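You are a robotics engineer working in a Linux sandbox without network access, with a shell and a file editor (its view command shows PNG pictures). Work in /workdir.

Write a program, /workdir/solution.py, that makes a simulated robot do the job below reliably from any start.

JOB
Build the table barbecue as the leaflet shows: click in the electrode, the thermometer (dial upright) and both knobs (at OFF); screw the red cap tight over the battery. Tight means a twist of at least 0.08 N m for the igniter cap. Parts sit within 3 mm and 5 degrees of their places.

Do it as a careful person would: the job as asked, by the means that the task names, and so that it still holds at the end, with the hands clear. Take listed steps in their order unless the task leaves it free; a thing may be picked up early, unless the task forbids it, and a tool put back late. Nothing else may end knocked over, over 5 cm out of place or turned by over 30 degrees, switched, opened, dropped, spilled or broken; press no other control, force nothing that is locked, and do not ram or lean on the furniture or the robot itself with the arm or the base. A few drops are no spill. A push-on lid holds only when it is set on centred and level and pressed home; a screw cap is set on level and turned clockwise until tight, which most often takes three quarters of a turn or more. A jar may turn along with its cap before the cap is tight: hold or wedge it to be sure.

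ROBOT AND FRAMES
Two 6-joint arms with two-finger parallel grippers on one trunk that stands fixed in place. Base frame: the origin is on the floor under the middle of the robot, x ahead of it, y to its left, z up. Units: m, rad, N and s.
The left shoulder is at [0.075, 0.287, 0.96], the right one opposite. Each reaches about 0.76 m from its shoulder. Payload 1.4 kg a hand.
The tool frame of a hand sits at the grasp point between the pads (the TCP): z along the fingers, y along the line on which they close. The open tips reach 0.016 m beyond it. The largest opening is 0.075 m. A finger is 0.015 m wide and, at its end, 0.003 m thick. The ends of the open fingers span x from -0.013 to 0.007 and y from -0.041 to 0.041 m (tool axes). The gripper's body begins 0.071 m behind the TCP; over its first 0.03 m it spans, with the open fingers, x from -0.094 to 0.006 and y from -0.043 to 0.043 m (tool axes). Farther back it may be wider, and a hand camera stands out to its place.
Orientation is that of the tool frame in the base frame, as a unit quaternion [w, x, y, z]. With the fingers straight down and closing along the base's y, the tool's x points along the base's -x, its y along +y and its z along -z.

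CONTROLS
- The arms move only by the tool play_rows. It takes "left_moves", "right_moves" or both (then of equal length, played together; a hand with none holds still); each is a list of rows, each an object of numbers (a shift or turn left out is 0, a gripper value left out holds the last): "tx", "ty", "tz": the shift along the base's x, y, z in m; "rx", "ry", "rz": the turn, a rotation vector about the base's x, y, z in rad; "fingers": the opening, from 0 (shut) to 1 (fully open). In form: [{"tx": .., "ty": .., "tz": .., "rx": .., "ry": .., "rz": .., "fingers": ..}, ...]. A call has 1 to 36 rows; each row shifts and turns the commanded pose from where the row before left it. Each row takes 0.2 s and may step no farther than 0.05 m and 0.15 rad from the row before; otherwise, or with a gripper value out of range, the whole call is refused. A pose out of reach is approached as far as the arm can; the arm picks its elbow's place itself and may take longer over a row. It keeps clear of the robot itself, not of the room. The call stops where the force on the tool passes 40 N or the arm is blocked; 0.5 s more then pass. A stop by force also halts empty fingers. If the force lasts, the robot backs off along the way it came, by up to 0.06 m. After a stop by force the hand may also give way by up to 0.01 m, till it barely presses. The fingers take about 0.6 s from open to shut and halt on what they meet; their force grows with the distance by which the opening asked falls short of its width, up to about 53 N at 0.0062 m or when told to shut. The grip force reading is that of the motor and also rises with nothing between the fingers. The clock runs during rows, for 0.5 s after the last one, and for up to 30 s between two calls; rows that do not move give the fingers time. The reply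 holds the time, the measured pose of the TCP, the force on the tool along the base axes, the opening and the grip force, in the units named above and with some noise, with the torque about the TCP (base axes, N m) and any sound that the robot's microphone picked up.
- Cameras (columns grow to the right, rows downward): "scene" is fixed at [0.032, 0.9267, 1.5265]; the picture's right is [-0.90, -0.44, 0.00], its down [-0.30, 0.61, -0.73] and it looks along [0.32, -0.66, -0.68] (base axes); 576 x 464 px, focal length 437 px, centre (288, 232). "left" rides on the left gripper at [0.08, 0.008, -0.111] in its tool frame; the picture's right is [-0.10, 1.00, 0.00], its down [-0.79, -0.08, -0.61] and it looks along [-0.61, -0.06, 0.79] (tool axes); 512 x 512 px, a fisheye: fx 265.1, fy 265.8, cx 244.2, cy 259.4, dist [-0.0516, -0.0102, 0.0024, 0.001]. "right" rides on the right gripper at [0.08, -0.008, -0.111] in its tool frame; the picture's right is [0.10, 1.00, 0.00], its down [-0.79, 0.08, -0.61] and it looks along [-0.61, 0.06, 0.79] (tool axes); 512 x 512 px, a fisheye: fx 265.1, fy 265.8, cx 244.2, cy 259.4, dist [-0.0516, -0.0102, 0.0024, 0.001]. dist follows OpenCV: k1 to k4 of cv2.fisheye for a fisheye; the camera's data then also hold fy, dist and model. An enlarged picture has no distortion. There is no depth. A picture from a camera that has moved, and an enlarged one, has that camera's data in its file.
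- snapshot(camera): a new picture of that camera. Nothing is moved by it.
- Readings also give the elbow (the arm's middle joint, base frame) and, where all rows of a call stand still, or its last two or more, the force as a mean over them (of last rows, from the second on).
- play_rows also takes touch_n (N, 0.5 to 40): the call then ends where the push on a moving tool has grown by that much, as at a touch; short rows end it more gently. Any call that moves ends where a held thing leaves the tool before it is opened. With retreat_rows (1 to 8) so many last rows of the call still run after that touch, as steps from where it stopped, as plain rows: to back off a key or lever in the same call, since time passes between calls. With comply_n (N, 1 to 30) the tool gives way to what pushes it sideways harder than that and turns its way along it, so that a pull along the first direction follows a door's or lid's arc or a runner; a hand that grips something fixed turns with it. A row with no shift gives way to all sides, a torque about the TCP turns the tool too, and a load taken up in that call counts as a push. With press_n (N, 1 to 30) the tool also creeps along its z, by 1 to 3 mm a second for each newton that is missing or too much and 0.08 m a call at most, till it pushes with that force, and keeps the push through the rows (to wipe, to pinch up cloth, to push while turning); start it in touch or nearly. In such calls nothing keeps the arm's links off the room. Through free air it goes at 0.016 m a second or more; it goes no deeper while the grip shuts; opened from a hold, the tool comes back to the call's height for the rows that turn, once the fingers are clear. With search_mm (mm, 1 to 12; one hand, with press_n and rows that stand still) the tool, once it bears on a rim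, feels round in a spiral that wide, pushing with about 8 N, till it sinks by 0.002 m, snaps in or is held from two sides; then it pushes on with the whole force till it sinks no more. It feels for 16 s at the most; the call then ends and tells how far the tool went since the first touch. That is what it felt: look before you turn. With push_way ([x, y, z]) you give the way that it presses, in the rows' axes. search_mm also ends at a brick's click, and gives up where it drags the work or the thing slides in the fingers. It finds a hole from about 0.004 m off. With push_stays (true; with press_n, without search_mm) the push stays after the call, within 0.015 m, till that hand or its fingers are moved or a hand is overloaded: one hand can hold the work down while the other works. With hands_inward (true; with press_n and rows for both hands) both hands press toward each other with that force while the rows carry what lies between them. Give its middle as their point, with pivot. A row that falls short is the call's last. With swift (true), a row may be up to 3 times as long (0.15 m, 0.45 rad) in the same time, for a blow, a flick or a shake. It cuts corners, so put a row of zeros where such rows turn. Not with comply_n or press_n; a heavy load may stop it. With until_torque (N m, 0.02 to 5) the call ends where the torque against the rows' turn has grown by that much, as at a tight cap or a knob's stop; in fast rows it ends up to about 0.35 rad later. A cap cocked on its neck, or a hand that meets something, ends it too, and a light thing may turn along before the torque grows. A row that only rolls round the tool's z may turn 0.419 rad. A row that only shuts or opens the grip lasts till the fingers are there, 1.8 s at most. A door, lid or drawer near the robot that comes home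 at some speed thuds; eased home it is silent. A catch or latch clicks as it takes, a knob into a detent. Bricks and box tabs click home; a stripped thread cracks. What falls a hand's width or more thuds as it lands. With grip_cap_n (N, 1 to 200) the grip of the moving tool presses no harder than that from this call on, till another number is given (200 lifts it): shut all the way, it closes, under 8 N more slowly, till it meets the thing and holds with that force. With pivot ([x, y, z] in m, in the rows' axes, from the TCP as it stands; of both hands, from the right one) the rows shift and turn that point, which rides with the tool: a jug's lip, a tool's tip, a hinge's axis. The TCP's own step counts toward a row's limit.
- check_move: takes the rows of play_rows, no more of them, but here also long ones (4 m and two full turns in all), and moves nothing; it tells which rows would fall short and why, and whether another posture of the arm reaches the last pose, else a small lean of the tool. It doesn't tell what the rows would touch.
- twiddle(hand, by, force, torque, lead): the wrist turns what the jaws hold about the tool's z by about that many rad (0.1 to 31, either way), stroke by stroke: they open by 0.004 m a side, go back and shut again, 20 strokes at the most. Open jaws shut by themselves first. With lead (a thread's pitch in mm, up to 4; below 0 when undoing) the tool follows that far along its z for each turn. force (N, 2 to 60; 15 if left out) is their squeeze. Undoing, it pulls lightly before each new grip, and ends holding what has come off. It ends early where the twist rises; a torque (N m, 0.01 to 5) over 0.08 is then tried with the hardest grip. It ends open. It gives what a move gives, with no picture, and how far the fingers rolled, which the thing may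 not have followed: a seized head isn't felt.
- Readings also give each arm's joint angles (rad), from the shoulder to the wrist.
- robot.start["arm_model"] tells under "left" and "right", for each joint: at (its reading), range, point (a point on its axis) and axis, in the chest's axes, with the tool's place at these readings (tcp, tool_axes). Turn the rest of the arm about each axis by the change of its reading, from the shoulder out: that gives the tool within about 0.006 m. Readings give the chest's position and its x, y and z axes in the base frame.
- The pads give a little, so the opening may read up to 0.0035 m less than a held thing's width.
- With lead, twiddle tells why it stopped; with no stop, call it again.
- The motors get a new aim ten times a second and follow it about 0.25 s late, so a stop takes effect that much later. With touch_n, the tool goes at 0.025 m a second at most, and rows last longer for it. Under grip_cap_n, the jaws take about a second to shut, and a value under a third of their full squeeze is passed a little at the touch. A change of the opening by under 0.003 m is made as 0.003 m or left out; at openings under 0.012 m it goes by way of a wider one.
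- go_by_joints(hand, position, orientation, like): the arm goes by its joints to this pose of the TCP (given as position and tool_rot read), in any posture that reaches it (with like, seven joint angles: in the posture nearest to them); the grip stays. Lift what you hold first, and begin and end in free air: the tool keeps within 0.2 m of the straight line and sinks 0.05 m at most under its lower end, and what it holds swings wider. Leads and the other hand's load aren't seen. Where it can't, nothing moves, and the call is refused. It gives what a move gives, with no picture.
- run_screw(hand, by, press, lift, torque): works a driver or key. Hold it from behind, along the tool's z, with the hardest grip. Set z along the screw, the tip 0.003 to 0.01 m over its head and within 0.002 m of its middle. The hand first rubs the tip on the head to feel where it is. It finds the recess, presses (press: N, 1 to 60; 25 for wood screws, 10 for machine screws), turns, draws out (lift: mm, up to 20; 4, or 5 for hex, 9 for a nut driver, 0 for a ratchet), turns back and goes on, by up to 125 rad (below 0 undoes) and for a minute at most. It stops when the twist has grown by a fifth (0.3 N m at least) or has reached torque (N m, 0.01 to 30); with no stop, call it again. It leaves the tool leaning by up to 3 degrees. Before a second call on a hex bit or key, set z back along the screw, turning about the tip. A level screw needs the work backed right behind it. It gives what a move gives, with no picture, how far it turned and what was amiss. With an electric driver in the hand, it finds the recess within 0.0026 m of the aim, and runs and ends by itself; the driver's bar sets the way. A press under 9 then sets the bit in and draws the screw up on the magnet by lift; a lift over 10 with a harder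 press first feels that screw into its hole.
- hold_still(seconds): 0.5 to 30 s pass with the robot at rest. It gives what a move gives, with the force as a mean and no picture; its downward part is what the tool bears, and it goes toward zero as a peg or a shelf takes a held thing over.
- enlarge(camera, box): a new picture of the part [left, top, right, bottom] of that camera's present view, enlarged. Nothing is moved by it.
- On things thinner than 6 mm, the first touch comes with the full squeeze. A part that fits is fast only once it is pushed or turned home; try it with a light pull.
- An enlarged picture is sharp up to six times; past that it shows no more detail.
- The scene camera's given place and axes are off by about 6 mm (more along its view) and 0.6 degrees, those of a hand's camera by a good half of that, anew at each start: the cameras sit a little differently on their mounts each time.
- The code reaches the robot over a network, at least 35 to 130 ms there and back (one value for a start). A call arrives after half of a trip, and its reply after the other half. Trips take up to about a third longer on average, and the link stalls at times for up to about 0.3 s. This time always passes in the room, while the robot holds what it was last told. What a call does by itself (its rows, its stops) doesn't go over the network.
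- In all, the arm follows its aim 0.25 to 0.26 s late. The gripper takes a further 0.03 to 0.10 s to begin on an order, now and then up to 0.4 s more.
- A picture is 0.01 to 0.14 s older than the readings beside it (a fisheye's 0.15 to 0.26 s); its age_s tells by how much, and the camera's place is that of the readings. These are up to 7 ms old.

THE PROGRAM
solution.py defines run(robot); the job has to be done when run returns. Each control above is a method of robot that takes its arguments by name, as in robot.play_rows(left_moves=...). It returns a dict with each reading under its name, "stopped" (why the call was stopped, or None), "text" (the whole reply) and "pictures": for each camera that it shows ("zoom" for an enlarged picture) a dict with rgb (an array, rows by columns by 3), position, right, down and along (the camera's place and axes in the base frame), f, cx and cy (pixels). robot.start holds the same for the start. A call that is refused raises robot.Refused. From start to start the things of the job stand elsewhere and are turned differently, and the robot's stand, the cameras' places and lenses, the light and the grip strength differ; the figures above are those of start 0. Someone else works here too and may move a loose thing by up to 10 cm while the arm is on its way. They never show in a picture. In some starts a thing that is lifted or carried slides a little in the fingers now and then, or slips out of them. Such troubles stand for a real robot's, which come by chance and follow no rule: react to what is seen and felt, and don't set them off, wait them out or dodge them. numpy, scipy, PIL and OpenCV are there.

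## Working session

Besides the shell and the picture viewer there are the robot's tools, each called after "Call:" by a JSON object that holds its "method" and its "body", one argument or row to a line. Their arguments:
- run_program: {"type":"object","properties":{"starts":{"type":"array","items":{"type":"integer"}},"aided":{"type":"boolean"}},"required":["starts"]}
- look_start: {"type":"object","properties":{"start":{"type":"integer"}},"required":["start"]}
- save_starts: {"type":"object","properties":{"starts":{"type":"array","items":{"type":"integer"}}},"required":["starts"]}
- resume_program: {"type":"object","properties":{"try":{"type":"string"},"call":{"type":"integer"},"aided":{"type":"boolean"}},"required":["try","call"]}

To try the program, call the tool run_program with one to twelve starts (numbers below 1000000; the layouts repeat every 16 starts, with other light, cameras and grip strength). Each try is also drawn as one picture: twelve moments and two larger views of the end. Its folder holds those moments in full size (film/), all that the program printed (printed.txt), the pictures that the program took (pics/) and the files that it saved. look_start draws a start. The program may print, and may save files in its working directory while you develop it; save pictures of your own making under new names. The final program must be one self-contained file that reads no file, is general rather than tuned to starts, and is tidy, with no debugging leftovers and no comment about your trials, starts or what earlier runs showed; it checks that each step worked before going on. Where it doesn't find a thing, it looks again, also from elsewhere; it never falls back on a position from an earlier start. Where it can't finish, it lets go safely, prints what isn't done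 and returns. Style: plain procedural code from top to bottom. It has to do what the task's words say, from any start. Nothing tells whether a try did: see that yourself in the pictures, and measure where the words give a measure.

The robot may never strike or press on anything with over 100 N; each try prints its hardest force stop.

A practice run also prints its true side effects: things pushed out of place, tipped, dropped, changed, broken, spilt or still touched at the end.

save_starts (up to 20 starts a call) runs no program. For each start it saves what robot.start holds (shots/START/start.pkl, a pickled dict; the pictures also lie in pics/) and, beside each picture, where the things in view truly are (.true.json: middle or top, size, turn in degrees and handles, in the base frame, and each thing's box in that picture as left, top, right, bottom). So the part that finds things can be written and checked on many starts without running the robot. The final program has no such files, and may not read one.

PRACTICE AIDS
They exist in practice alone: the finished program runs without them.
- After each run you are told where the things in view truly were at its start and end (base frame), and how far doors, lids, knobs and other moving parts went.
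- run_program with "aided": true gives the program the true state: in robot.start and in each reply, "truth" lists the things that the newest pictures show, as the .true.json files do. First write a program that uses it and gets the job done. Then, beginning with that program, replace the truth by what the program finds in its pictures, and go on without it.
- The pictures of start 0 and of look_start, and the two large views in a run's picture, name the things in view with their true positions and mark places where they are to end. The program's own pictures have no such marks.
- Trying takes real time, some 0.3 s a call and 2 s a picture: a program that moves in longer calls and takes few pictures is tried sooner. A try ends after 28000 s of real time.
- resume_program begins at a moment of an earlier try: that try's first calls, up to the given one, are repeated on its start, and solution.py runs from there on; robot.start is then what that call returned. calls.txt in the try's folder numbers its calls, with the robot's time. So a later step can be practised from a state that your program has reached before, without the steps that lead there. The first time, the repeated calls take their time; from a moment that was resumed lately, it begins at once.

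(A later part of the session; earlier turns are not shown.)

```bash
cd /workdir && cat src/g_motion.py
```

```text
# ---------------------------------------------------------------- moving an arm

RIG = {"heard": "", "surveyed": False, "daring": 0.0}
SLAB = shell([block(0, 0, 2000, 2000, -500, 0, "table")], 9000)
TRUNK = shell([block(30, 0, 135, 440, 760, 858, "hand"), block(-55, 0, 45, 45, 840, 1600, "hand")]
              + [lathe([(66, 840), (66, 1000)], "hand", 60, y, sides=12) for y in (-300, 300)], 9000)
CUPBOARD = shell([block(-107, -841, 160, 350, 453, 1200, "green"), block(-192, -841, 35, 330, 437, 453, "white"),
                  block(-287, -841, 20, 60, 480, 650, "steel")], 9000)
UNKNOWN_ROOM = shell([block(830, -600, 500, 450, 1150, 2000, "table"), block(1000, 0, 550, 2000, 0, 2000, "table")], 9000)
TABLETOP = np.array([(x, y, 0) for x in (-0.488, 0.06) for y in (-0.5, 0.485)])
UNSEEN = 0.11
SETTLING = 0.016
PARKED = {"left": pose(pointing(0.8), (0.22, 0.48, 0.97)), "right": pose(pointing(-0.8), (0.23, -0.49, 0.89))}


class Trouble(Exception):
    """A step did not go as planned."""


def call(control, **arguments):
    try:
        reply = getattr(RIG["robot"], control)(**arguments)
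    except RIG["robot"].Refused as refusal:
        raise Trouble(f"the robot refused a move: {refusal}")
    note_readings(reply)
    RIG["heard"] += " " + (reply.get("heard") or "")
    return reply


def row_of(step):
    return dict(zip(("tx", "ty", "tz", "rx", "ry", "rz"), np.asarray(step, float).tolist()))


def play(hand, rows, **options):
    """Plays rows, in as many calls as it takes, and tells why they were stopped, if they were."""
    for first in range(0, len(rows), 36):
        stopped, load = call("play_rows", **{hand + "_moves": rows[first:first + 36]}, **options)["stopped"], load_of(hand)
        if stopped:
            ARMS[hand]["heading"] = np.zeros(6)
        if load and ("left the tool" in (stopped or "") or ARMS[hand]["gap"] < NODES[load]["width"] - 6 * MM):
            lose(load, True)
            raise Trouble("it slipped out")
        if stopped:
            return stopped
    return None


def set_fingers(hand, gap, squeeze=200, wait=1):
    play(hand, [{"fingers": float(np.clip(gap / WIDEST, 0, 1))}] + [{}] * wait, grip_cap_n=squeeze)


def drive(hand, path, pace=1.0, wait=1, **options):
    """Goes through these true joint angles; each joint is led by as much as its friction holds it back.

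    The error of the readings changes fast near a straight elbow and settles slowly, so the rows are shorter there."""
    arm, commands = ARMS[hand], []
    heading, before = arm["heading"], arm["heading"]
    for k, q in enumerate(path):
        if k:
            ahead = path[min(k + 3, len(path) - 1)] - path[k - 1]
            heading = np.where(abs(ahead) > 0.3 * FRICTION, np.sign(ahead), heading)
        commands.append(forward(hand, q - joint_errors(hand, q)[0] + (heading - before) * arm["friction"]))
    arm["heading"] = heading
    strain = joints_for(hand, np.array([shift(*arm["errors"][FOOT]) @ forward(hand, q) for q in path])) - path

    def share(a, b):
        return max(row_share(step_to(commands[a], commands[b])) / pace,
                   np.nan_to_num(abs(strain[b] - strain[a]).max() / SETTLING, nan=1.5))

    rows, last = [], 0
    for k in range(1, len(path)):
        if k == len(path) - 1 or share(last, k + 1) > 1:
            count = 1 + int(share(last, k))
            rows += [row_of(step_to(commands[last], commands[k]) / count)] * count
            last = k
    return play(hand, rows + [{}] * wait, **options)


def row_share(step):
    return max(norm(step[:3]) / 0.045, norm(step[3:]) / 0.14)


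def straight(hand, aim):
    """The joint angles along a straight line of the tool; NaN where it is out of reach."""
    start = where(hand)
    step = step_to(start, aim)
    return joints_for(hand, np.array([nudge(start, step * t) for t in np.linspace(0, 1, 2 + int(4 * row_share(step)))]))


def glide(hand, aim, pace=0.5, **options):
    path = straight(hand, aim)
    if np.isnan(path).any():
        raise Trouble("out of reach")
    return drive(hand, path, pace, **options)


def lifted(hand, height):
    """The tool's pose this much higher up, with a slight lean if the arm has no room for it otherwise."""
    T = raised(where(hand), height)
    axis, leans = unit(np.cross(T[:3, 3] - arm_base(hand), UP)), np.linspace(-4, 4, 9) * height
    aims = np.array([nudge(T, np.r_[0, 0, 0, lean * axis]) for lean in leans])
    return aims[np.argmax(np.minimum(arm_room(hand, joints_for(hand, aims)), 0.03) - 0.01 * abs(leans))]


def offset_to(hand, aim, points):
    """The shift that takes the middle of these points of the tool to where the aim puts it."""
    return (carry(aim, points) - carry(where(hand), points)).mean(0)


def shove(hand, points, move, wrist=(0, 0, 0)):
    """A short move of these points of the tool by the three big joints, while the wrist's joints turn as given.

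    What a joint falls short by when it turns back teaches its friction."""
    arm, q, step = ARMS[hand], true_joints(hand), np.r_[0.0, 0, 0, wrist]
    goal = carry(forward(hand, q), points).mean(0) + move
    for _ in range(4):
        point = carry(forward(hand, q + step), points).mean(0)
        step[:3] += np.linalg.solve(joint_motion(hand, q + step, point)[:3, :3], goal - point)
    if norm(point - goal) > MM or arm_room(hand, q + step) < -0.12:
        raise Trouble("out of reach")
    heading, before, force = arm["heading"], arm["encoders"] + arm["lag"], arm["force"]
    drive(hand, [q, q + step], 0.4, 2)
    if norm(arm["force"] - force) < 6:
        short = (step - arm["encoders"] - arm["lag"] + before) * arm["heading"] * (arm["heading"] * heading < 0)
        arm["friction"] = np.clip(arm["friction"] + 0.2 * short, 0.2 * FRICTION, 3 * FRICTION)


def wrist_turns(hand, aim, lean, twist):
    """What the wrist's joints have to turn by, as far as the arm has room for it, leaving out what is within this
    lean, or this twist about the vertical."""
    q, path = true_joints(hand), straight(hand, aim)
    leaflet = off_leaflet(hand, np.nan_to_num(path))
    fine = (arm_room(hand, path) > min(arm_room(hand, q) - 0.006, 0.045)) & (leaflet > min(leaflet[0] - 2 * MM, 0))
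    step = path[max(np.argmin(np.r_[fine, False]) - 1, 0)] - q
    left = np.r_[0, 0, 0, np.where(abs(step[3:5]) < lean * np.array([1, 0.6]), step[3:5], 0), 0]
    about_vertical = joint_motion(hand, q, aim[:3, 3])[5]
    if abs(about_vertical[5]) > 0.4:
        step[5] += about_vertical @ left / about_vertical[5]
    return (step - left)[3:] * (1, 1, abs(step[5]) > twist)


def home_in(hand, aim, points, tolerance, lean=2 * DEG, twist=1.5 * DEG, tries=6):
    """Small corrections until the tool is at the aim; tells whether it was there already. Height counts less."""
    for turn in range(tries):
        move, wrist = offset_to(hand, aim, points), wrist_turns(hand, aim, lean, twist)
        if norm(move * (1, 1, 0.35)) < tolerance and not wrist.any():
            return turn == 0
        shove(hand, points, move * np.interp(norm(move), (MM, 4 * MM), (0.7, 0.95)), 0.9 * wrist)
    return False


def lower(hand, aim, points, stride=0.0025, up=UP, leeway=1.0):
    """Goes down in short strides that also take out the drift, till it is at the aim or comes to rest on something.

    The wrist, which sticks most, is kept still over the first of them; if they drift beyond the leeway, it gives up."""
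    arm, stalls, behind, spent = ARMS[hand], 0, 0.0, np.zeros(3)
    free, start = arm["force"] @ up + 3, -offset_to(hand, aim, points) @ up
    while stalls < 2 and arm["force"] @ up < free + 4:
        move = offset_to(hand, aim, points)
        height = -move @ up
        if height < 0.7 * MM:
            return True
        if height > start - 8 * MM and norm(move + height * up) > leeway:
            return False
        down = min(stride, height + 0.5 * MM)
        aside = (np.clip(spent + 0.6 * (move + height * up), -3 * MM, 3 * MM) - spent) * (stalls == 0)
        spent += aside
        level = shift(*(height - down) * up) @ aim
        wrist = wrist_turns(hand, level, 3 * DEG, 2 * DEG)
        bend = (straight(hand, level)[-1] - true_joints(hand))[3]
        if not wrist[0] and bend * arm["heading"][3] > 0 and height < start - 7 * MM:
            wrist[0] = np.clip(bend, -4.5 * down, 4.5 * down)
        shove(hand, points, aside - down * up, wrist)
        sunk = height + offset_to(hand, aim, points) @ up
        stalls = stalls + 1 if sunk < 0.4 * down else 0
        behind = max(behind + down - sunk, 0) * (sunk < 0.8 * down)
        if not behind:
            free = arm["force"] @ up
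    if behind > 2 * MM:
        shove(hand, points, (behind - 2 * MM) * up)
    return True


def room_bodies():
    """The wall that the leaflet's stand is backed against, and the cupboard that hangs on it."""
    if not things("stand"):
        return [(UNKNOWN_ROOM, np.eye(4))]
    return [(SLAB, where("stand") @ pose(rot_y(-np.pi / 2), (0.055, 0, 0))), (CUPBOARD, where("stand"))]


def off_leaflet(hand, postures):
    """How far the forearm and the wrist keep from the leaflet in these postures."""
    return clearance(forearm_points(hand, postures), [(kind_of(name)["shell"], where(name)) for name in things("stand")])


def within_table(points):
    """How far these points lie inside the edge of the table."""
    local = carry(inverse(where("stand")), points)[..., :2]
    return np.minimum(local - TABLETOP[0, :2], TABLETOP[-1, :2] - local).min(-1)


def obstacles(*apart):
    """All that stands in the room, but for these things and what the hands carry."""
    bodies = [(kind_of(name)["shell"], where(name)) for name in things() if name not in apart and not holder_of(name)]
    return bodies + room_bodies() + [(TRUNK, np.eye(4))] + [(SLAB, raised(where("table"), UNSEEN))] * (not RIG["surveyed"])


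def surroundings(hand):
    """All that an arm has to keep clear of when it travels."""
    return obstacles() + [(SLAB, where("table")), (hand_at(ARMS[other(hand)]["gap"])["shell"], where(other(hand)))]


def arm_dots(hand, postures):
    """Dots on the hand, on what it carries and round the wrist and the forearm, for each posture."""
    dots = hand_at(ARMS[hand]["gap"])["shell"]["dots"][::2]
    load = load_of(hand)
    if load:
        held = kind_of(load)["shell"]["dots"]
        dots = np.vstack([dots, carry(NODES[load]["T"], held[::1 + len(held) // 300])])
    return np.array([np.vstack([carry(forward(hand, q), dots), forearm_points(hand, q)]) for q in postures])


def route(hand, goal, margin):
    """Joint angles along a free way to this posture: direct, or else from two random trees that grow together."""
    start, bodies = true_joints(hand), surroundings(hand)
    reach = np.array([0.5, 0.5, 0.4, 0.25, 0.2, 0.15])
    ends = np.array([start, goal])
    rooms = np.array([clearance(arm_dots(hand, ends), [body]) for body in bodies])
    rooms = np.minimum(rooms, np.maximum(rooms.min(0), 2 * MM))
    rooms = np.minimum(0.75 * rooms, rooms - MM)

    def between(a, b):
        return np.linspace(a, b, 2 + int(norm((b - a) * reach) / 0.01))

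    def free(postures, growth):
        dots, away = arm_dots(hand, postures).astype(np.float32), growth * norm((postures[:, None] - ends) * reach)
        return all((clearance(dots, [body], margin + MM) >= np.minimum((room + away).min(1), margin)).all()
                   for body, room in zip(bodies, rooms))

    def open_way(a, b, growth=0.15):
        """Near its ends a way may be as tight as they are."""
        postures = between(a, b)[1:]
        return all(free(postures[k::4], growth) for k in (2, 0, 1, 3) if k < len(postures))

    def over(q, height):
        """A posture with the tool at least this high, drawn in towards the shoulder if it has to be."""
        T = forward(hand, q)
        inward = unit((arm_base(hand) - T[:3, 3]) * (1, 1, 0))
        ups = joints_for(hand, np.array([shift(*inward * d) @ raised(T, max(height - T[2, 3], 0)) for d in np.arange(8) / 100]))
        return ups[np.argmax(np.minimum(arm_room(hand, ups), 0.06))]

    def levelled(q):
        """The hood is carried level where that can be done, lest it roll between the pads."""
        T, end = forward(hand, q), forward(hand, goal)
        level = pose(rot_z(yaw_of(T @ inverse(end))) @ end[:3, :3], T[:3, 3])
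        return joints_for(hand, level) if load_of(hand) == "hood" and margin > 0.02 else q

    way = [start, goal] if open_way(start, goal) else None
    for height in table_height() + np.arange(0.06, 0.3, 0.02):
        a, b = over(start, height), over(goal, height)
        if not way and arm_room(hand, np.array([a, b])).min() > 0 and open_way(a, b):
            way = [start, a, b, goal] if open_way(start, a, 0.02) and open_way(b, goal, 0.02) else None
    pick = np.random.default_rng(0)
    trees = [[[start]], [[goal]]]
    for turn in range(500):
        if way:
            break
        own, far = trees[turn % 2], trees[1 - turn % 2]
        towards = start + pick.random() * (goal - start) + pick.standard_normal(6) * 0.5 - (0, 0.3, 0, 0, 0, 0)
        branch = min(own, key=lambda chain: norm((chain[-1] - towards) * reach))
        step = towards - branch[-1]
        q = levelled(branch[-1] + step * min(1, pick.choice((0.02, 0.06, 0.15)) / norm(step * reach)))
        if arm_room(hand, q) > 0.04 and open_way(branch[-1], q):
            own.append(branch + [q])
            facing = min(far, key=lambda chain: norm((chain[-1] - q) * reach))
            if open_way(q, facing[-1]):
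                way = (own[-1] + facing[::-1])[::-1 if turn % 2 else 1]
    if not way:
        if margin < 0.01:
            raise Trouble("no free way")
        return route(hand, goal, margin * 0.6)
    legs, k = [], 0
    while k < len(way) - 1:
        last = next(j for j in range(len(way) - 1, k, -1) if j == k + 1 or open_way(way[k], way[j]))
        legs.append(between(way[k], way[last]))
        k = last
    return legs


def arm_room(hand, q):
    """The room to the joints' stops as the motors read them, and to the arm's full length."""
    foot, swing, upper, lower = ARMS[hand]["errors"][FOOT], SIDE[hand] * q[..., 0], q[..., 1], q[..., 1] + q[..., 2]
    out = UPPER_ARM * np.sin(upper) + FOREARM[0] * np.cos(lower) + FOREARM[2] * np.sin(lower)
    up = UPPER_ARM * np.cos(upper) + FOREARM[2] * np.cos(lower) - FOREARM[0] * np.sin(lower)
    spare = UPPER_ARM + norm(FOREARM) - np.hypot(out + foot[0] * np.cos(swing) + foot[1] * np.sin(swing), up + foot[2])
    return np.fmin(joint_room(q - ARMS[hand]["errors"][ZEROS]), spare / 0.07)


def follow(hand, leg, wait):
    """Goes along one leg of a route, and tells whether the arm was stopped. Through tight places it feels its way
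    bit by bit, and takes out the drift before each bit."""
    tight, k = clearance(arm_dots(hand, leg), surroundings(hand), 0.02) < 0.011, 1
    while k < len(leg):
        count = np.argmax(np.r_[tight[k:] != tight[k], True])
        if tight[k]:
            count, pace, options = min(count, 4), 0.2, dict(wait=2, touch_n=15)
            home_in(hand, forward(hand, leg[k - 1]), np.zeros((1, 3)), 2 * MM, tries=2)
            if norm(step_to(where(hand), forward(hand, leg[k - 1]))[:3]) > 9 * MM:
                return True
        else:
            pace, options = 0.6 if load_of(hand) else 0.9, dict(wait=wait if k + count == len(leg) else 2)
        if drive(hand, np.vstack([true_joints(hand), leg[k:k + count]]), pace, **options):
            return True
        k += count
    return False


def travel(hand, aim, alone=True, gap=None):
    """Takes the tool to a pose in free air; the other arm first gets out of the way. A heavy load makes the arm sag."""
    if alone and norm(where(other(hand))[:3, 3] - PARKED[other(hand)][:3, 3]) > 0.04:
        travel(other(hand), PARKED[other(hand)], False)
    goal, load = joints_for(hand, aim), load_of(hand)
    if arm_room(hand, goal) < 0:
        raise Trouble("out of reach")
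    if gap is not None:
        set_fingers(hand, gap, wait=0)
    legs = route(hand, goal, 0.035 if load and (load == "hood" or NODES[load]["astray"]) else 0.02)
    if any(follow(hand, leg, 3 if leg is legs[-1] else 1) for leg in legs):
        raise Trouble("the arm met something on its way")
    if row_share(step_to(where(hand), aim)) > (0.9 if load == "hood" else 0.6):
        raise Trouble("the arm fell short")


def busy_hand():
    return max(HANDS, key=lambda hand: norm(where(hand)[:3, 3] - PARKED[hand][:3, 3]))


def back_off(hand):
    """Opens a hand that holds nothing, and lifts it clear of what is near."""
    if not load_of(hand):
        set_fingers(hand, ARMS[hand]["gap"] + 0.008)
    for _ in range(5):
        above, q = lifted(hand, 0.02), true_joints(hand)
        dots = arm_dots(hand, [q])
        if dots[0, :, 2].min() > table_height() + 0.14 or arm_room(hand, joints_for(hand, above)) < min(arm_room(hand, q), 0.02):
            return
        if clearance(dots + 0.02 * UP, room_bodies())[0] < 0.01 or glide(hand, above, 0.2, wait=0):
            return
```

```bash
cd /workdir && sed -n 40,90p src/e_arm.py; sed -n 1815,1848p runs/064_start133/log.txt | cut -c1-170
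```

```text
def forward(hand, q):
    return arm_chain(hand, q)[2]


def joint_motion(hand, q, point):
    """The step of a point of the tool (in the base frame) for a turn of each joint."""
    points, axes, _ = arm_chain(hand, q)
    return np.vstack([np.cross(axes, point - points).T, axes.T])


def joints_for(hand, T):
    """Joint angles (elbow up) for one tool pose or a stack of them; NaN where the arm is too short."""
    s = SIDE[hand]
    R = T[..., :3, :3]
    w = T[..., :3, 3] - R @ WRIST_TO_TCP - arm_base(hand)
    swing = np.arctan2(w[..., 1], w[..., 0])
    c, n = np.cos(swing)[..., None], np.sin(swing)[..., None]
    outward, sideways = c * R[..., 0, :] + n * R[..., 1, :], c * R[..., 1, :] - n * R[..., 0, :]
    q5 = np.arccos(np.clip(s * sideways[..., 2], -1, 1))
    q6 = np.arctan2(s * sideways[..., 0], sideways[..., 1])
    pitch = np.arctan2(outward[..., 2], R[..., 2, 2]) % (2 * np.pi)
    r = np.hypot(w[..., 0], w[..., 1]) - SHOULDER - WRIST * np.sin(pitch)
    u = w[..., 2] - WRIST * np.cos(pitch)
    fore = norm(FOREARM)
    cosine = (r * r + u * u - UPPER_ARM ** 2 - fore ** 2) / (2 * UPPER_ARM * fore)
    bend = np.arccos(np.where(abs(cosine) < 1, cosine, np.nan))
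    q2 = np.arctan2(r, u) - np.arctan2(fore * np.sin(bend), UPPER_ARM + fore * np.cos(bend))
    q3 = bend + np.arctan2(-FOREARM[0], FOREARM[2])
    return np.stack([s * swing, q2, q3, pitch - q2 - q3, q5, q6], -1)


def forearm_points(hand, q):
    """Dots on the beak of the elbow, on the forearm and on the wrist's motor, for one posture or a stack of them."""
    swing, slopes = SIDE[hand] * q[..., :1], np.cumsum(q[..., 1:4], -1)[..., None]
    out, up, dots = SHOULDER + UPPER_ARM * np.sin(slopes[..., 0, :]), UPPER_ARM * np.cos(slopes[..., 0, :]), []
    for k, link in ((1, FOREARM_DOTS), (2, MOTOR_DOTS)):
        (x, y, z), sine, cosine = link.T, np.sin(slopes[..., k, :]), np.cos(slopes[..., k, :])
        far, high = out + x * cosine + z * sine, up + z * cosine - x * sine
        dots.append(np.stack([far * np.cos(swing) - y * np.sin(swing), far * np.sin(swing) + y * np.cos(swing), high], -1))
        out, up = out + FOREARM[0] * cosine + FOREARM[2] * sine, up + FOREARM[2] * cosine - FOREARM[0] * sine
    return arm_base(hand) + np.concatenate(dots, -2)


def joint_room(q):
    """How far (rad) a posture is from the nearest joint stop and from a straight elbow."""
    room = np.minimum(np.minimum(q - JOINT_LOW, JOINT_HIGH - q).min(-1), (q[..., 2] - 0.5) / 2)
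    return np.where(np.isnan(room), -1, room)


1289  1859  see hood 1289 W True 0.74 171 -1.4 1.9 -0.8 |0.0 0.1 0.2
1289  1859  see thermometer 1289 W True 0.77 386 0.0 0.0 0.0 |0.0 -0.0 0.0
1289  1859  SEAT thermometer believed 0.4 -3.0 28.6 |0.4 -1.5 1.0  true [ 0.1 -3.4 25. ] tilt 2 yaw 5
1290  1861    > [ 2.3 -0.4 -0.5] did [ 4.5 -0.2  0.3] at [1.8 0.3 0.9] F [-1.2 -1.9 -0.5] 
1291  1862    > [-1.4 -0.2 -0.7] did [-2.2  1.6  1.6] at [-0.4  1.9  2.5] F [ 1.1  2.2 -0.3] 
1292  1863    > [ 0.4 -1.7 -2.2] did [-1.6 -1.4 -4.7] at [-2.   0.5 -2.2] F [ 2.   4.3 -0.1] 
1292  1863  home_in 3 calls [-2.7  0.4  0.6] -> [-2.   0.5 -2.2] rot [-1.5 -0.4  1. ]
1293  1863  see hood 1293 W True 0.73 172 0.1 -0.1 0.2 |-0.0 -0.1 -0.0
1293  1863  see thermometer 1293 W True 0.76 386 0.0 0.0 0.0 |0.0 -0.0 0.0
1293  1863  SEAT thermometer believed 0.3 -2.3 25.7 |0.3 -1.5 1.1  true [ 0.1 -2.4 23. ] tilt 2 yaw 5
1294  1865    > [ 1.8 -0.5  2. ] did [ 2.  -1.2  3. ] at [-0.  -0.6  0.6] F [ 2.   3.5 -0.5] 
1294  1865  home_in 1 calls [-2.   0.6 -2.3] -> [-0.  -0.6  0.6] rot [-1.2 -0.5  0.8]
1295  1865  see hood 1295 W True 0.75 170 0.6 -0.5 0.2 |-0.0 -0.1 -0.1
1295  1865  see thermometer 1295 W True 0.75 387 0.0 0.0 0.0 |0.0 -0.0 0.0
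1295  1865  SEAT thermometer believed 1.2 -0.8 28.5 |0.5 -1.1 0.9  true [ 0.1 -1.4 26. ] tilt 2 yaw 5
1295  1865  home_in 0 calls [-0.5 -0.2  0.5] -> [-0.5 -0.2  0.5] rot [-1.1 -0.5  0.9]
1296  1866    > [ 0.3  0.1 -2.5] did [ 2.  -1.6 -4.9] at [ 1.5 -1.9 27.6] F [-0.7 -1.2 -0.3] 
1297  1868    > [-0.9  1.1 -2.5] did [-1.1  0.8 -2.5] at [ 0.4 -1.1 25.1] F [-1.3 -2.4 -0.5] 
1298  1869    > [-0.2  0.7 -2.5] w [-0.3  0.   0. ] did [ 0.9  1.6 -1.5] at [ 1.3  0.5 23.6] F [-1.1 -2.8 -0. ] 
1299  1870    > [-0.8 -0.3 -2.5] w [-0.6  0.   0. ] did [-2.7  2.6 -0.6] at [-1.4  3.2 23. ] F [2.7 4.5 0.7] 
1300  1872    > [ 0.  -0.  -2.5] did [ 2.9 -3.3 -0.8] at [ 1.6 -0.1 22.2] F [-2.1 -4.  -0.6] 
1301  1873    > [0.  0.  2.6] did [-2.1  2.4  0.9] at [-0.5  2.3 23.1] F [2.3 2.9 0.6] 
1301  1873  lower 6 calls [-0.5 -0.2 32.5] -> [-0.5  2.3 23.1] rot [-1.5 -0.6  1.1]
1302  1873  see hood 1302 W True 0.72 171 -0.4 0.8 -0.3 |0.0 -0.0 0.1
1303  1873  see thermometer 1303 Z True 0.65 396 -0.0 -0.0 0.0 |-0.0 0.0 0.0
1303  1873  SEAT thermometer believed -0.6 -0.4 19.4 |0.5 -1.5 1.1  true [-0.8 -0.4 17. ] tilt 2 yaw 6
1303  1873 MAKE_FAST thermometer
1303  1873  SET_UPRIGHT thermometer
1303  1873   FIND_MARKS thermometer
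1304  1873    see thermometer 1304 Z True 0.65 396 -0.0 -0.0 0.0 |-0.0 0.0 0.0
1304  1873    marks thermometer 1304 facing 1.00 peak 0.41 at 4
1304  1873    see thermometer 1304 Z True 0.65 396 -0.0 0.0 0.0 |0.0 0.0 0.5
1304  1873 PRINT thermometer: SVD did not converge
1304  1873 CRASH Traceback (most recent call last):
```

```bash
cd /workdir && ./lg 064_start133 1240 1390 | cut -c1-150 | head -70
```

```text
1240 1809 see thermometer 1240 Z True 0.68 397 -0.3 0.1 0.1 |0.1 0.4 0.1
1240 1809 SEAT thermometer believed -1.0 -0.2 25.6 |-0.9 0.2 0.3 true [-0.8 -0.4 23.] tilt 2 yaw 5
1241 1811 > [0. 0. 3.] did [-0.6 0.4 1.] F [2.7 3.9 0.] 
1242 1811 see hood 1242 W True 0.74 173 -0.4 0.6 -0.2 |0.0 0.0 0.1
1243 1811 see thermometer 1243 Z True 0.69 397 -0.2 0.0 0.1 |0.0 0.2 0.0
1243 1811 SEAT thermometer believed -0.9 -0.7 26.9 |-1.2 0.4 0.5 true [-0.8 -0.4 25.] tilt 2 yaw 5
1244 1813 > [0.4 -0.6 0.8] did [0.2 -1. 1.2] at [-0.4 -0.2 0.1] F [1.6 2.8 -0.3] 
1245 1815 > [0.3 0.1 -0.1] w [0. 0. 0.9] did [3.1 1.3 3.5] at [2.6 1.1 3.6] F [-0.3 -0.6 -0.] 
1246 1816 > [-2.5 -1. -3.5] did [-2.4 -0.3 -2.4] at [0.3 0.8 1.2] F [2.1 2.5 0.4] 
1246 1816 home_in 3 calls [-0.6 0.8 -1.1] -> [0.3 0.8 1.2] rot [1.1 0.9 -0.4]
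1247 1816 see hood 1247 W True 0.76 171 0.3 -0.3 0.2 |-0.0 -0.0 -0.1
1247 1816 see thermometer 1247 W True 0.75 387 0.0 0.0 0.0 |0.0 -0.1 0.1
1247 1816 SEAT thermometer believed -1.1 -0.1 29.0 |-0.9 1.1 -0.3 true [-0.8 -0.4 27.] tilt 2 yaw 4
1248 1818 > [0. -0.7 -0.8] did [-1.3 -2.3 -3.4] at [-1.3 -1.3 -2.4] F [0.8 1.3 -0.7] 
1249 1819 > [1.1 1.1 2.] did [3.6 0.2 2.6] at [2.3 -1.1 0.3] F [-2.6 -4.5 -1.2] 
1250 1820 > [-1.9 0.9 -0.2] did [-5. 3.7 -2.3] at [-2.7 2.5 -2.1] F [1.7 2.5 -0.2] 
1250 1820 home_in 3 calls [-0. 1. 1.] -> [-2.7 2.5 -2.1] rot [0.8 1. 0.]
1251 1820 see hood 1251 W True 0.76 171 -0.2 0.3 -0.1 |-0.0 -0.0 0.0
1251 1820 see thermometer 1251 W True 0.76 386 0.0 0.0 0.0 |0.0 -0.0 0.1
1251 1820 SEAT thermometer believed -2.4 -2.5 26.1 |-1.0 0.8 0.1 true [-1.9 -2.3 24.] tilt 2 yaw 4
1252 1822 > [2.4 -2.1 1.8] did [0.2 -2.7 2.4] at [-2.4 -0.5 0.4] F [1.6 3.5 -0.1] 
1253 1823 > [1.9 0.4 -0.4] did [5.3 0.9 1.9] at [2.9 0.4 2.3] F [-2.5 -3.5 -0.9] 
1254 1824 > [-2.7 -0.4 -2.1] did [-5.6 -0.6 -6.1] at [-2.7 -0.2 -3.8] F [2.6 4.3 0.2] 
1254 1824 home_in 3 calls [-2.5 2.2 -1.9] -> [-2.7 -0.2 -3.8] rot [0.4 1.4 -0.1]
1255 1824 see hood 1255 W True 0.74 172 -0.2 1.0 0.1 |0.1 -0.0 0.1
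1255 1824 see thermometer 1255 W True 0.76 386 0.0 0.0 0.0 |0.0 -0.0 0.1
1255 1824 SEAT thermometer believed 0.9 -2.5 24.1 |-1.4 0.4 -0.1 true [1.1 -2.4 22.] tilt 2 yaw 4
1256 1826 > [2.3 1. 3.7] did [5.8 1.7 11.9] at [3.4 0.7 8.1] F [-2.3 -3.2 -0.9] 
1257 1827 > [-3.2 -0.7 -7.7] did [-3.8 -1.8 -13.8] at [-0.4 -1.1 -5.7] F [0.9 0.5 1.2] 
1258 1828 > [0.4 1. 5.5] did [-0.4 1.4 2.5] at [-0.8 0.3 -3.3] F [0.8 1. -1.3] 
1258 1828 home_in 3 calls [-2.4 -1. -3.9] -> [-0.8 0.3 -3.3] rot [0.7 1. -0.1]
1259 1830 > [0.5 -0.2 -2.5] did [0.3 -0.2 -4.2] at [-0.5 0.1 24.5] F [0.6 1.1 0.] 
1260 1831 > [0.3 -0. -2.5] did [0.7 -0.5 -0.9] at [0.2 -0.4 23.6] F [-0.4 -0.7 -0.9] 
1261 1832 > [-0. 0. -2.5] did [1. 0.5 0.5] at [1.3 0.1 24.1] F [-1.2 -1.9 -0.2] 
1262 1833 > [0. 0. 2.6] did [-2.2 1.5 0.2] at [-1. 1.6 24.3] F [2.6 4.3 0.1] 
1262 1833 lower 4 calls [-0.8 0.3 28.7] -> [-1. 1.6 24.3] rot [0.4 1.2 -0.]
1263 1833 see hood 1263 W True 0.75 170 -0.1 0.9 0.2 |-0.0 -0.1 0.1
1264 1833 see thermometer 1264 Z True 0.65 395 -0.0 -0.0 0.0 |-0.0 -0.0 0.0
1264 1833 SEAT thermometer believed -0.8 -0.9 20.2 |-1.3 0.4 -0.1 true [-0.6 -0.2 18.] tilt 1 yaw 5
1267 1838 see hood 1267 W True 0.72 171 0.6 -1.0 0.4 |-0.1 -0.1 -0.2
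1268 1838 see thermometer 1268 Z True 0.66 396 -0.0 -0.0 0.0 |-0.0 -0.0 0.0
1268 1838 SEAT thermometer believed -0.5 -1.6 21.8 |-0.3 -0.8 0.4 true [-2.6 -1.1 22.] tilt 1 yaw 5
1269 1840 > [1.3 -1.3 5.9] did [0.8 2. 8.1] at [-0.5 3.4 2.] F [1.6 3.2 0.] 
1270 1841 > [0.5 -3.2 -1.9] did [-0.9 -4.1 -2.3] at [-1.5 -0.7 -0.3] F [2.6 4.5 0.5] 
1271 1842 > [1.1 0.6 0.3] did [5.6 0.5 2.5] at [4.1 -0.2 2.2] F [-2.5 -4.1 -0.8] 
1271 1842 home_in 3 calls [-1.3 1.4 -6.2] -> [4.1 -0.2 2.2] rot [-0. -0.4 0.2]
1272 1842 see hood 1272 W True 0.73 171 1.8 -3.1 0.1 |-0.2 -0.1 -0.3
1272 1842 see thermometer 1272 W True 0.75 387 0.0 0.0 0.0 |0.0 -0.0 0.0
1272 1842 SEAT thermometer believed -1.4 2.2 30.1 |0.3 0.2 0.5 true [-1.5 0.8 29.] tilt 1 yaw 5
1273 1844 > [-2.3 -2.2 -2.] did [-5.1 1.7 -3.3] at [-2.7 4.1 -1.2] F [2.4 4.1 0.1] 
1274 1845 > [2.6 -3.9 1.1] did [2.5 -6.1 1.4] at [-0.2 -2. 0.2] F [2.5 4.4 0.2] 
1275 1846 > [0.2 1.6 -0.2] did [-0.2 -0.6 -1.1] at [-0.4 -2.6 -0.9] F [0.7 2. 0.3] 
1275 1846 home_in 3 calls [2.4 2.4 2.1] -> [-0.4 -2.6 -0.9] rot [-0.9 0.3 0.5]
1276 1846 see hood 1276 W True 0.75 171 -1.3 2.4 -0.2 |0.2 0.1 0.2
1276 1846 see thermometer 1276 W True 0.76 387 0.0 0.0 0.0 |0.0 -0.0 0.0
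1276 1846 SEAT thermometer believed 5.6 0.3 27.3 |-0.2 -1.1 0.3 true [5.2 0.4 25.] tilt 2 yaw 5
1277 1848 > [-0.7 4.4 0.6] did [2.8 3.8 3.4] at [3.5 -0.8 2.7] F [-2.5 -4.1 -1.3] 
1278 1849 > [-3.4 0.7 -2.6] did [-6.8 3.5 -4.2] at [-3.3 2.7 -1.4] F [2.1 3.9 -0.2] 
1279 1850 > [3.1 -2.6 1.4] did [6. -4. 3.] at [2.7 -1.3 1.6] F [-0.6 -1.1 -1.3] 
1279 1850 home_in 3 calls [0.8 -4.6 -0.7] -> [2.7 -1.3 1.6] rot [-0.5 -0.3 0.4]
1280 1850 see hood 1280 W True 0.75 169 1.0 -2.4 -0.3 |-0.2 -0.0 -0.2
1280 1850 see thermometer 1280 W True 0.76 387 0.0 0.0 0.0 |0.0 -0.0 0.0
1280 1850 SEAT thermometer believed 0.2 1.4 29.9 |0.3 -0.3 0.7 true [0.5 0.8 29.] tilt 1 yaw 5
1281 1852 > [-1.4 -0.6 -1.6] did [-3.3 -0.2 -2.1] at [-1.6 0.5 -0.2] F [1.8 2.5 -0.2] 
1282 1853 > [1.2 -0.4 0.2] did [2.9 0.2 1.] at [1.3 0.7 0.8] F [-0.1 1.1 1.1] 
1283 1854 > [-0.9 -0.5 -0.6] did [-2.9 -5.6 -3.2] at [-1.6 -4.9 -2.4] F [0.4 0.7 -0.5] 
1283 1854 home_in 3 calls [1.7 0.7 1.9] -> [-1.6 -4.9 -2.4] rot [-1.9 0.1 0.6]
1283 1854 lower 0 calls [-1.6 -4.9 29.6] -> [-1.6 -4.9 29.6] rot [-1.9 0.1 0.6]
1284 1854 see hood 1284 W True 0.75 173 0.0 0.8 0.3 |0.1 -0.0 0.0
1285 1854 see thermometer 1285 Z True 0.66 397 -0.0 -0.0 0.0 |-0.0 -0.0 0.0
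```

```bash
cd /workdir && cat src/j_plan.py
```

```text
# ---------------------------------------------------------------- choosing hands and grips

NEVER = 1e3
REGRIP = 2.0
CHANCE = np.random.default_rng(0)
BLOCKED = []


def seating(places, gate, home, twist, press=0, drop=0, rolls=(), narrows=()):
    """Where a part goes in its host's frame (mm); the height over that at which it is lined up and the height under
    which it has found its way in; how exactly it has to be turned; the force that clicks it home; how far it falls when
    it is let go, and by how much it may be rolled then; the heights of narrow places on its way down."""
    return dict(seats=[shift(*np.array(place) * MM) for place in places], gate=gate * MM, home=home * MM,
                twist=twist * DEG, press=press, drop=drop * MM, rolls=np.array(rolls) * DEG, narrows=np.array(narrows) * MM)


SEATS = {
    "electrode": seating([(-52, 0, 39.3)], 13.5, 5.5, 3, press=20),
    "cup": seating([(0, 1.1, 29.5)], 12, 4, 0.7),
    "burner": seating([(80, 0, 41), (-80, 0, 41)], 14, 4, 0.5, rolls=(-10, -7, 7, 10), narrows=[36]),
    "tent": seating([(0, 0, 72), (80, 0, 72), (-80, 0, 72)], 29, 4, 0.5, rolls=(-10, -7, 7, 10)),
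    "grate": seating([(-63, 0, 97.5), (63, 0, 97.5)], 24, 4, 0.4),
    "knob": seating([(-80, -122, 95.5), (80, -122, 95.5)], 18.5, 7, 0.8, press=20),
    "battery": seating([(0, -122, 60)], 38.5, 22, 3, drop=5),
    "cap": seating([(0, -122, 95)], 21, 8, 3),
    "hood": seating([(0, 0, 108)], 15, 4, 0.5),
    "thermometer": seating([(0, -38, 45)], 28, 20, 1, press=20),
}


def rule_of(name):
    return SEATS[NODES[name]["kind"]]


def host_of(name):
    return "hood" if name == "thermometer" else "firebox"


def alike(facts, T):
    """The poses in which a thing has the same shape as in T; a round thing on its side keeps its y axis level."""
    if facts["turns"] == ROUND and abs(T[2, 2]) < 0.9:
        level = np.arctan2(T[2, 1], T[2, 0])
        return np.array([T @ spin(level), T @ spin(level + np.pi)])
    return np.array([T @ spin(2 * np.pi * k / facts["turns"]) for k in range(facts["turns"])])


def standing(name):
    """A thing's pose, raised if it is believed to reach into the table."""
    return raised(where(name), max(table_height() - carry(where(name), kind_of(name)["shell"]["dots"])[:, 2].min(), 0))


def lift_at(T):
    """How far a thing at this pose is raised straight up before it travels."""
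    x, y, z = carry(inverse(where("firebox")), T[:3, 3])
    if abs(x) > 0.13 or abs(y) > 0.085:
        return 0.03
    return max(0.13 + 0.03 * (tilt_of(T) > 0.2) - z, 0.035 * (z > 0.12), 0.02)


def reach_costs(tools, lift):
    """For each hand, what it costs to hold its tool at each of these poses and lifted from it."""
    costs = []
    for hand in HANDS:
        low, high = joints_for(hand, tools), joints_for(hand, raised(tools, lift))
        room = np.minimum(arm_room(hand, low), arm_room(hand, high))
        cost = np.where(room > 0.05 - 0.03 * RIG["daring"], (np.maximum(0.25 - room, 0) / 0.14) ** 2, NEVER)
        fine = cost < NEVER
        if fine.any():
            dots = forearm_points(hand, high[fine])
            cost[fine] += crowding(clearance(dots, room_bodies(), 0.05) - 0.012, 0.03)
            cost[fine] += 3 * (clearance(dots[:, :3] + 0.1 * UP, room_bodies()) < 0.005)
            cost[fine] += crowding(off_leaflet(hand, low[fine]) + 4 * MM, 0.02)
        costs.append(cost)
    return np.array(costs)


def dare():
    """Makes do with less room from now on, till the next part is seated; tells whether there was any left to give up."""
    before, RIG["daring"] = RIG["daring"], min(RIG["daring"] + 0.35, 1)
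    return before < 1


def crowding(room, plenty):
    return np.where(room > (0.6 - 2 * RIG["daring"]) * MM, 3 * (np.maximum(plenty - room, 0) / plenty) ** 2, NEVER)


def hand_crowding(tools, gap, bodies, spare=MM):
    """What it costs to have the hand at these poses, or a little over them, among these bodies; all but the fingertips
    keep this much room to spare."""
    dots = hand_at(gap)["shell"]["dots"]
    steps = np.array([tools, raised(tools, 0.012)])
    tips = dots[:, 2] > -0.03
    return (crowding(clearance(carry(steps, dots[tips]), bodies, 4 * MM).min(0), 4 * MM)
            + crowding(clearance(carry(steps, dots[~tips]), bodies, 9 * MM + spare).min(0) - spare, 9 * MM))


def hold_costs(ways, widths, poses, bodies=None):
    """What it costs each hand to hold a thing in each way at each pose; without bodies, only the table is minded."""
    tools, floor = poses[None] @ ways[:, None], min(table_height(), poses[0, 2, 3])
    costs = np.zeros((2,) + tools.shape[:2])
    spare = MM + 2.5 * MM * (1 - RIG["daring"]) * (poses[0, 2, 3] < table_height() + 0.025)
    for width in np.unique(widths):
        same = widths == width
        hull = hand_at(width + 7 * MM)["hull"]
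        heights = tools[same][..., 2, :3] @ hull.T + tools[same][..., 2, 3:] - floor
        costs[:, same] = np.where(heights.min(-1) > (0.5 - 3 * RIG["daring"]) * MM,
                                  crowding(heights[..., hull[:, 2] < -0.03].min(-1) - MM, 9 * MM), NEVER)
        worth = same[:, None] & (costs[0] < NEVER)
        costs[:, worth] += reach_costs(tools[worth], lift_at(poses[0]))
        worth &= costs.min(0) < NEVER
        if bodies is not None and worth.any():
            costs[:, worth] += hand_crowding(tools[worth], width + 7 * MM, bodies, spare)
    return costs


def resting(name):
    """The attitudes in which a thing is set down on the table, at every heading, each with its price."""
    facts = kind_of(name)
    return [(spin(yaw) @ rest, 0.0) for rest in facts["rests"] if rest[2, 2] > -0.9
            for yaw in np.arange(0, 360 / facts["turns"] if rest[2, 2] > 0.9 else 360, 15) * DEG]


def releases(name, way, width):
    """The attitudes in which a thing that is held in this way can be let go just over the table, the best first; the
    price counts how far it has to tip and to fall before it rests."""
    facts = kind_of(name)
    leans = np.radians(list(itertools.product(range(-90, 91, 10), range(-60, 61, 10))))
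    tools = np.array([pose(rot_x(roll) @ pointing(0, pitch)) for pitch, roll in leans])
    poses = tools @ inverse(way)
    dots = carry(poses, facts["shell"]["dots"])
    lowest = dots[..., 2].min(1)
    floor = np.minimum(lowest, carry(tools, hand_at(width + 0.02)["hull"])[..., 2].min(1) - 4 * MM)
    tip = np.min([abs(tilt_of(poses) - tilt_of(rest)) for rest in facts["rests"] if rest[2, 2] > -0.9], 0)
    prices = 4 * tip ** 2 + 150 * (lowest - floor) + 0.5 * norm(leans) ** 2
    return [(shift(*-dots[k].mean(0)[:2], -floor[k]) @ poses[k], prices[k]) for k in prices.argsort()]


def spare_spots(name, attitudes, most=6, apart=0.045):
    """Free poses where a thing can be set down in these attitudes, as (host, pose in it, price). The ends of a long
    thing may overhang the table's edge; places under other things, and where something has gone wrong, are shunned."""
    grid = np.array([(x, y, 0) for x in np.arange(0.24, 0.56, 0.025) for y in np.arange(-0.22, 0.6, 0.025)])
    grid = grid[within_table(grid) > 0.01]
    prices = (norm(grid - ((0.4, 0.5, 0) if name == "hood" else (0.36, 0, 0))) / 0.25) ** 2
    for thing, point in LOSSES:
        prices += 2 * (norm((grid - point)[:, :2]) < (0.05 if thing in things() else 0.14))
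    for point in BLOCKED:
        prices += 3 * (norm((grid - point)[:, :2]) < 0.04)
    bodies = [(body, raised(T, -height)) for body, T in obstacles(name) for height in (0, 0.04, 0.08)]
    spots, dots = [], kind_of(name)["shell"]["dots"][::3]
    footprint = dots * np.where(np.ptp(dots, axis=0) > 0.08, 0.7, 1)
    for attitude, extra in attitudes:
        poses = np.array([shift(*point) @ attitude for point in grid])
        plenty, weight = (0.07, 5) if extra else (0.04, 2)
        edge = within_table(carry(where("table") @ poses, dots if extra else footprint)).min(1)
        room = np.minimum(clearance(carry(where("table") @ poses, dots), bodies, plenty), edge if extra else 2 * edge - 0.01)
        price = prices + extra + weight * (1 - room / plenty) ** 2 + NEVER * (room < 0.01)
        for _ in range(most):
            best = price.argmin()
            if price[best] < NEVER:
                spots.append(("table", poses[best], price[best]))
            price = np.where(norm(grid - grid[best]) < apart, NEVER, price)
    if name == "electrode":
        spots += [("firebox", shift(x * MM, -0.13, 0.095), 0.0) for x in (-108, -45, 45, 108)]
    return spots


def seat_stop(name, seat, ways, widths, bodies):
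    """The poses in which a part can be let go at its seat, and what it costs to hold it there in each way; marks on
    its top have to face the hand's camera."""
    facts, rule, host = kind_of(name), rule_of(name), host_of(name)
    poses = alike(facts, raised(seat, rule["drop"]))
    costs = hold_costs(ways, widths, where(host) @ poses, bodies)
    for roll in rule["rolls"] if costs.min() > 2 * REGRIP else ():
        rolled = alike(facts, raised(seat @ pose(rot_y(roll)), facts["shell"]["high"][0] * abs(roll)))
        poses = np.vstack([poses, rolled])
        costs = np.dstack([costs, hold_costs(ways, widths, where(host) @ rolled, bodies) + (roll / 0.1) ** 2])
    if name == "cap":
        costs[:, tilt_of(ways) < np.pi - 4 * DEG] = NEVER
    if NODES[name]["kind"] in MARKS:
        slant = np.arccos(unit(carry(ways, ARMS["left"]["mount"][:3, 3]) - facts["shell"]["high"] * UP)[:, 2]) / DEG
        costs += np.minimum((np.maximum(slant - (66 if name == "thermometer" else 60), 0) / 4) ** 2, 20)[:, None]
    return dict(host=host, poses=poses, costs=costs, price=0.0, exact=True)


def present_way(name):
    """The way in which a thing is held, drawn back a little: it may drop that far when it is let go."""
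    return inverse(NODES[name]["T"])[None] @ shift(0, 0, -3 * MM)


def plan_move(name, seat):
    """Chooses the hand, the way to hold the thing and where to take it: to its seat, or to a spot for a new grip."""
    facts, held, bodies = kind_of(name), holder_of(name), obstacles(name)
    ways, points, widths, own = facts["tools"], facts["points"], facts["widths"], facts["costs"] + facts["shunned"]
    if held:
        node = NODES[name]
        ways, points = np.vstack([ways, present_way(name)]), np.vstack([points, node["point"]])
        widths, own = np.r_[widths, node["width"]], np.c_[own, [NEVER, NEVER]]
        starts, first = standing(name)[None], np.full((2, len(ways), 1), NEVER)
        first[HANDS.index(held), -1] = 0
    else:
        starts = alike(facts, standing(name))
        first = hold_costs(ways, widths, starts, bodies) + own[..., None]
    stops = [seat_stop(name, seat, ways, widths, bodies)]
    while stops[0]["costs"].min() >= NEVER and dare():
        stops = [seat_stop(name, seat, ways, widths, bodies)]

    def best_way():
        """The cheapest chain of grips: its cost, its first hand and way, and its stops."""
        at = np.array([stop["costs"].min(2).ravel() for stop in stops])
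        onward = np.r_[0, np.full(len(stops) - 1, NEVER)]
        for _ in range(2 * (len(stops) > 1)):
            leaving = at + own.ravel() + (at + onward[:, None]).min(0)
            onward[1:] = leaving.min(1)[1:] + [stop["price"] + REGRIP for stop in stops[1:]]
        total = at + onward[:, None] + first.min(2).ravel()
        stop, grip = np.unravel_index(total.argmin(), total.shape)
        chain = [stop]
        while chain[-1] and len(chain) < 3:
            chain.append((at + onward[:, None])[:, leaving[chain[-1]].argmin()].argmin())
        return total.min(), divmod(grip, len(ways)), [stops[k] for k in chain]

    cost, (side, way), chain = best_way()
    if cost > REGRIP + 1 and first.min() < NEVER and stops[0]["costs"].min() < NEVER:
        for host, T, price in spare_spots(name, resting(name)):
            poses = alike(facts, T)
            stops.append(dict(host=host, poses=poses, costs=hold_costs(ways, widths, where(host) @ poses), price=price,
                              exact=False))
        for _ in range(80):
            cost, (side, way), chain = best_way()
            if cost >= NEVER or all(stop["exact"] for stop in chain):
                break
            for stop in chain:
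                if not stop["exact"]:
                    stop.update(exact=True, costs=hold_costs(ways, widths, where(stop["host"]) @ stop["poses"], bodies))
    turns, seated = inverse(standing(name)) @ starts, chain[0] is stops[0]
    ends = chain[0]["poses"][None] @ inverse(turns)[:, None]
    pairs = first[side, way][:, None] + chain[0]["costs"][side, way]
    if seated and name == "thermometer":
        pairs += 2 * np.arccos(np.clip(ends[..., 0, 0], -1, 1)) ** 0.5
    start, end = np.unravel_index(pairs.argmin(), pairs.shape)
    return dict(hand=HANDS[side], tool=turns[start] @ ways[way], point=carry(turns[start], points[way]), width=widths[way],
                way=way, cost=cost, cramped=first.min(), host=chain[0]["host"], pose=ends[start, end], seated=seated)


def plan_rest(name):
    """The host and the pose in it of the handiest free spot for a held thing; the one that it came from may do.

    Where the grip does not allow it to be set down squarely, it is to be let go askew."""
    node, side = NODES[name], HANDS.index(holder_of(name))
    way, width = present_way(name), np.array([node["width"]])
    turns = [spin(a) for a in np.linspace(0, 2 * np.pi, kind_of(name)["turns"], False)]
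    for squarely in (True, False):
        if squarely:
            spots = [(host, T @ turn, price) for host, T, price in spare_spots(name, resting(name), 40, 0.02) for turn in turns]
            spots += node["origin"]
        else:
            spots = spare_spots(name, [(spin(yaw) @ T, price + 1) for T, price in releases(name, way[0], node["width"])[:20]
                                       for yaw in np.arange(0, 360, 30) * DEG], 8)
        poses = np.array([where(host) @ T for host, T, _ in spots] + [np.eye(4)])
        prices = np.array([price for _, _, price in spots] + [NEVER])
        some = np.argsort(hold_costs(way, width, poses)[side, 0] + prices)[:400]
        costs = hold_costs(way, width, poses[some], obstacles(name))[side, 0] + prices[some]
        if costs.min() < NEVER:
            return spots[some[costs.argmin()]][:2]
    raise Trouble("there is no place to set it down")


def plan_fetch(name):
    """A pinch on a thing that lies askew, from which it can be let go as nearly upright as may be."""
    R, ways = where(name)[:3, :3], []
    across = [UP] if abs(R[2, 2]) < 0.97 else [rot_z(a)[0] for a in np.arange(0, 180, 30) * DEG]
    for points, axis, width, overlap in PINCHES.get(NODES[name]["kind"], ()):
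        for jaws in unit(np.cross(R[:, 2], across)) if axis is None else [R[:, axis]]:
            if abs(jaws[2]) > 0.8:
                continue
            up = unit(UP - jaws[2] * jaws)
            frame = pose(R.T @ np.c_[np.cross(jaws, up), jaws, up])
            ways += [(shift(*np.array(point) * MM) @ frame @ tool, np.array(point) * MM, gap, cost) for point, extra in points
                     for tool, _, gap, cost in grips([((0, 0, 0), extra)], ALONG, range(-40, 61, 10), overlap, width)]
    if not ways:
        return dict(cost=NEVER)
    tools, points, widths, own = map(np.array, zip(*ways))
    costs = hold_costs(tools, widths, standing(name)[None], obstacles(name))[..., 0] + own + 0.7 * CHANCE.random(len(own))
    for way in np.flatnonzero(costs.min(0) < NEVER):
        costs[:, way] += releases(name, tools[way], widths[way])[0][1]
    side, way = np.unravel_index(costs.argmin(), costs.shape)
    return dict(hand=HANDS[side], tool=tools[way], point=points[way], width=widths[way], cost=costs.min())


def slides(name, bodies):
    """Shifts over the table for a thing, each after the cost of taking it from there, the best first."""
    facts, T, found = kind_of(name), where(name), []
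    dots = carry(T, facts["shell"]["dots"])
    tight = min(clearance(dots, bodies) - MM, 4 * MM)
    for heading in yaw_of(T) + np.radians(range(0, 360, 45 if is_round(NODES[name]["kind"]) else 90)):
        for far in (0.015, 0.025, 0.04, 0.06, 0.085, 0.11):
            move = far * rot_z(heading)[:, 0]
            if clearance(dots + move, bodies) < tight or within_table(dots + move).min() < 0:
                break
            costs = hold_costs(facts["tools"], facts["widths"], alike(facts, shift(*move) @ T), bodies) + facts["costs"][:, None]
            found.append((20 * far + min(costs.min(), 30 - 200 * clearance(dots + move, bodies, 0.05)), move))
    return sorted(found, key=lambda slide: slide[0])


def finger_spots(name, way):
    """Where the shut fingertips can be set to slide a thing this way: behind it, or pressed on it."""
    middle = middle_of(name) * (1, 1, 0) + table_height() * UP
    reach = ((carry(where(name), kind_of(name)["shell"]["dots"]) - middle) @ way).max()
    spots = [(middle - (reach + back) * way + 4 * MM * UP, False) for back in (7 * MM, 12 * MM, 18 * MM)]
    if NODES[name]["kind"] == "tent" and reach < 0.04:
        spots.append((middle - 4 * MM * way + 20 * MM * UP, True))
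    elif NODES[name]["kind"] == "tent" and RIG["daring"]:
        spots.append((middle + (reach - 0.012) * way + 22 * MM * UP, True))
    return spots + [(middle + (reach - 0.017) * way + 3 * MM * UP, True)] * (name == "cup")


def plan_push(name):
    """How the shut fingers can slide a thing to where it is easier to take; they come and go along their own length."""
    bodies, best, hand, pushes = obstacles(name), dict(cost=NEVER), hand_at(0.0), kind_of(name)["pushes"]
    turns = np.array([pose(rot_z(yaw) @ rot_x(roll) @ pointing(0, pitch)) for yaw, roll, pitch in np.radians(list(
        itertools.product(range(0, 360, 30), (0, -22, 22, -45, 45), (-25, 0, 25, 45))))])
    lowest = hand["hull"][(turns[:, 2, :3] @ hand["hull"].T).argmin(1)]
    turns = np.array([T @ shift(*-tip) for T, tip in zip(turns, lowest) if tip[2] > 0])
    for after, move in slides(name, bodies)[:12]:
        for spot, pressed in finger_spots(name, unit(move)) if after < best["cost"] else ():
            starts = shift(*spot) @ turns
            slack = clearance(carry(starts, hand["shell"]["dots"]), [(kind_of(name)["shell"], where(name))], 0.02)
            ends = np.array([shift(*move + max(gap, 0) * unit(move)) @ T for T, gap in zip(starts, slack)])
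            stations = np.array([starts @ shift(0, 0, -0.04), starts, (starts + ends) / 2, ends, ends @ shift(0, 0, -0.04)])
            costs = reach_costs(stations[[0, 1, 3, 4]], 0).max(1) + 2 * (np.pi - tilt_of(starts)) ** 2
            costs += (20 * RIG["daring"] + 6 * pushes) * CHANCE.random(costs.shape)
            worth = (costs.min(0) < NEVER) & (pressed | (slack > 3 * MM))
            if worth.any():
                costs[:, worth] += crowding(clearance(carry(stations[:, worth], hand["shell"]["dots"]), bodies).min(0) - MM, 9 * MM)
                side, k = np.unravel_index(np.where(worth, costs, NEVER).argmin(), costs.shape)
                if costs[side, k] < NEVER and after + 0.2 * costs[side, k] + pressed < best["cost"]:
                    best = dict(cost=after + 0.2 * costs[side, k] + pressed, hand=HANDS[side], pressed=pressed, move=move,
                                tools=inverse(where(name)) @ stations[[1, 3], k])
    return best
```

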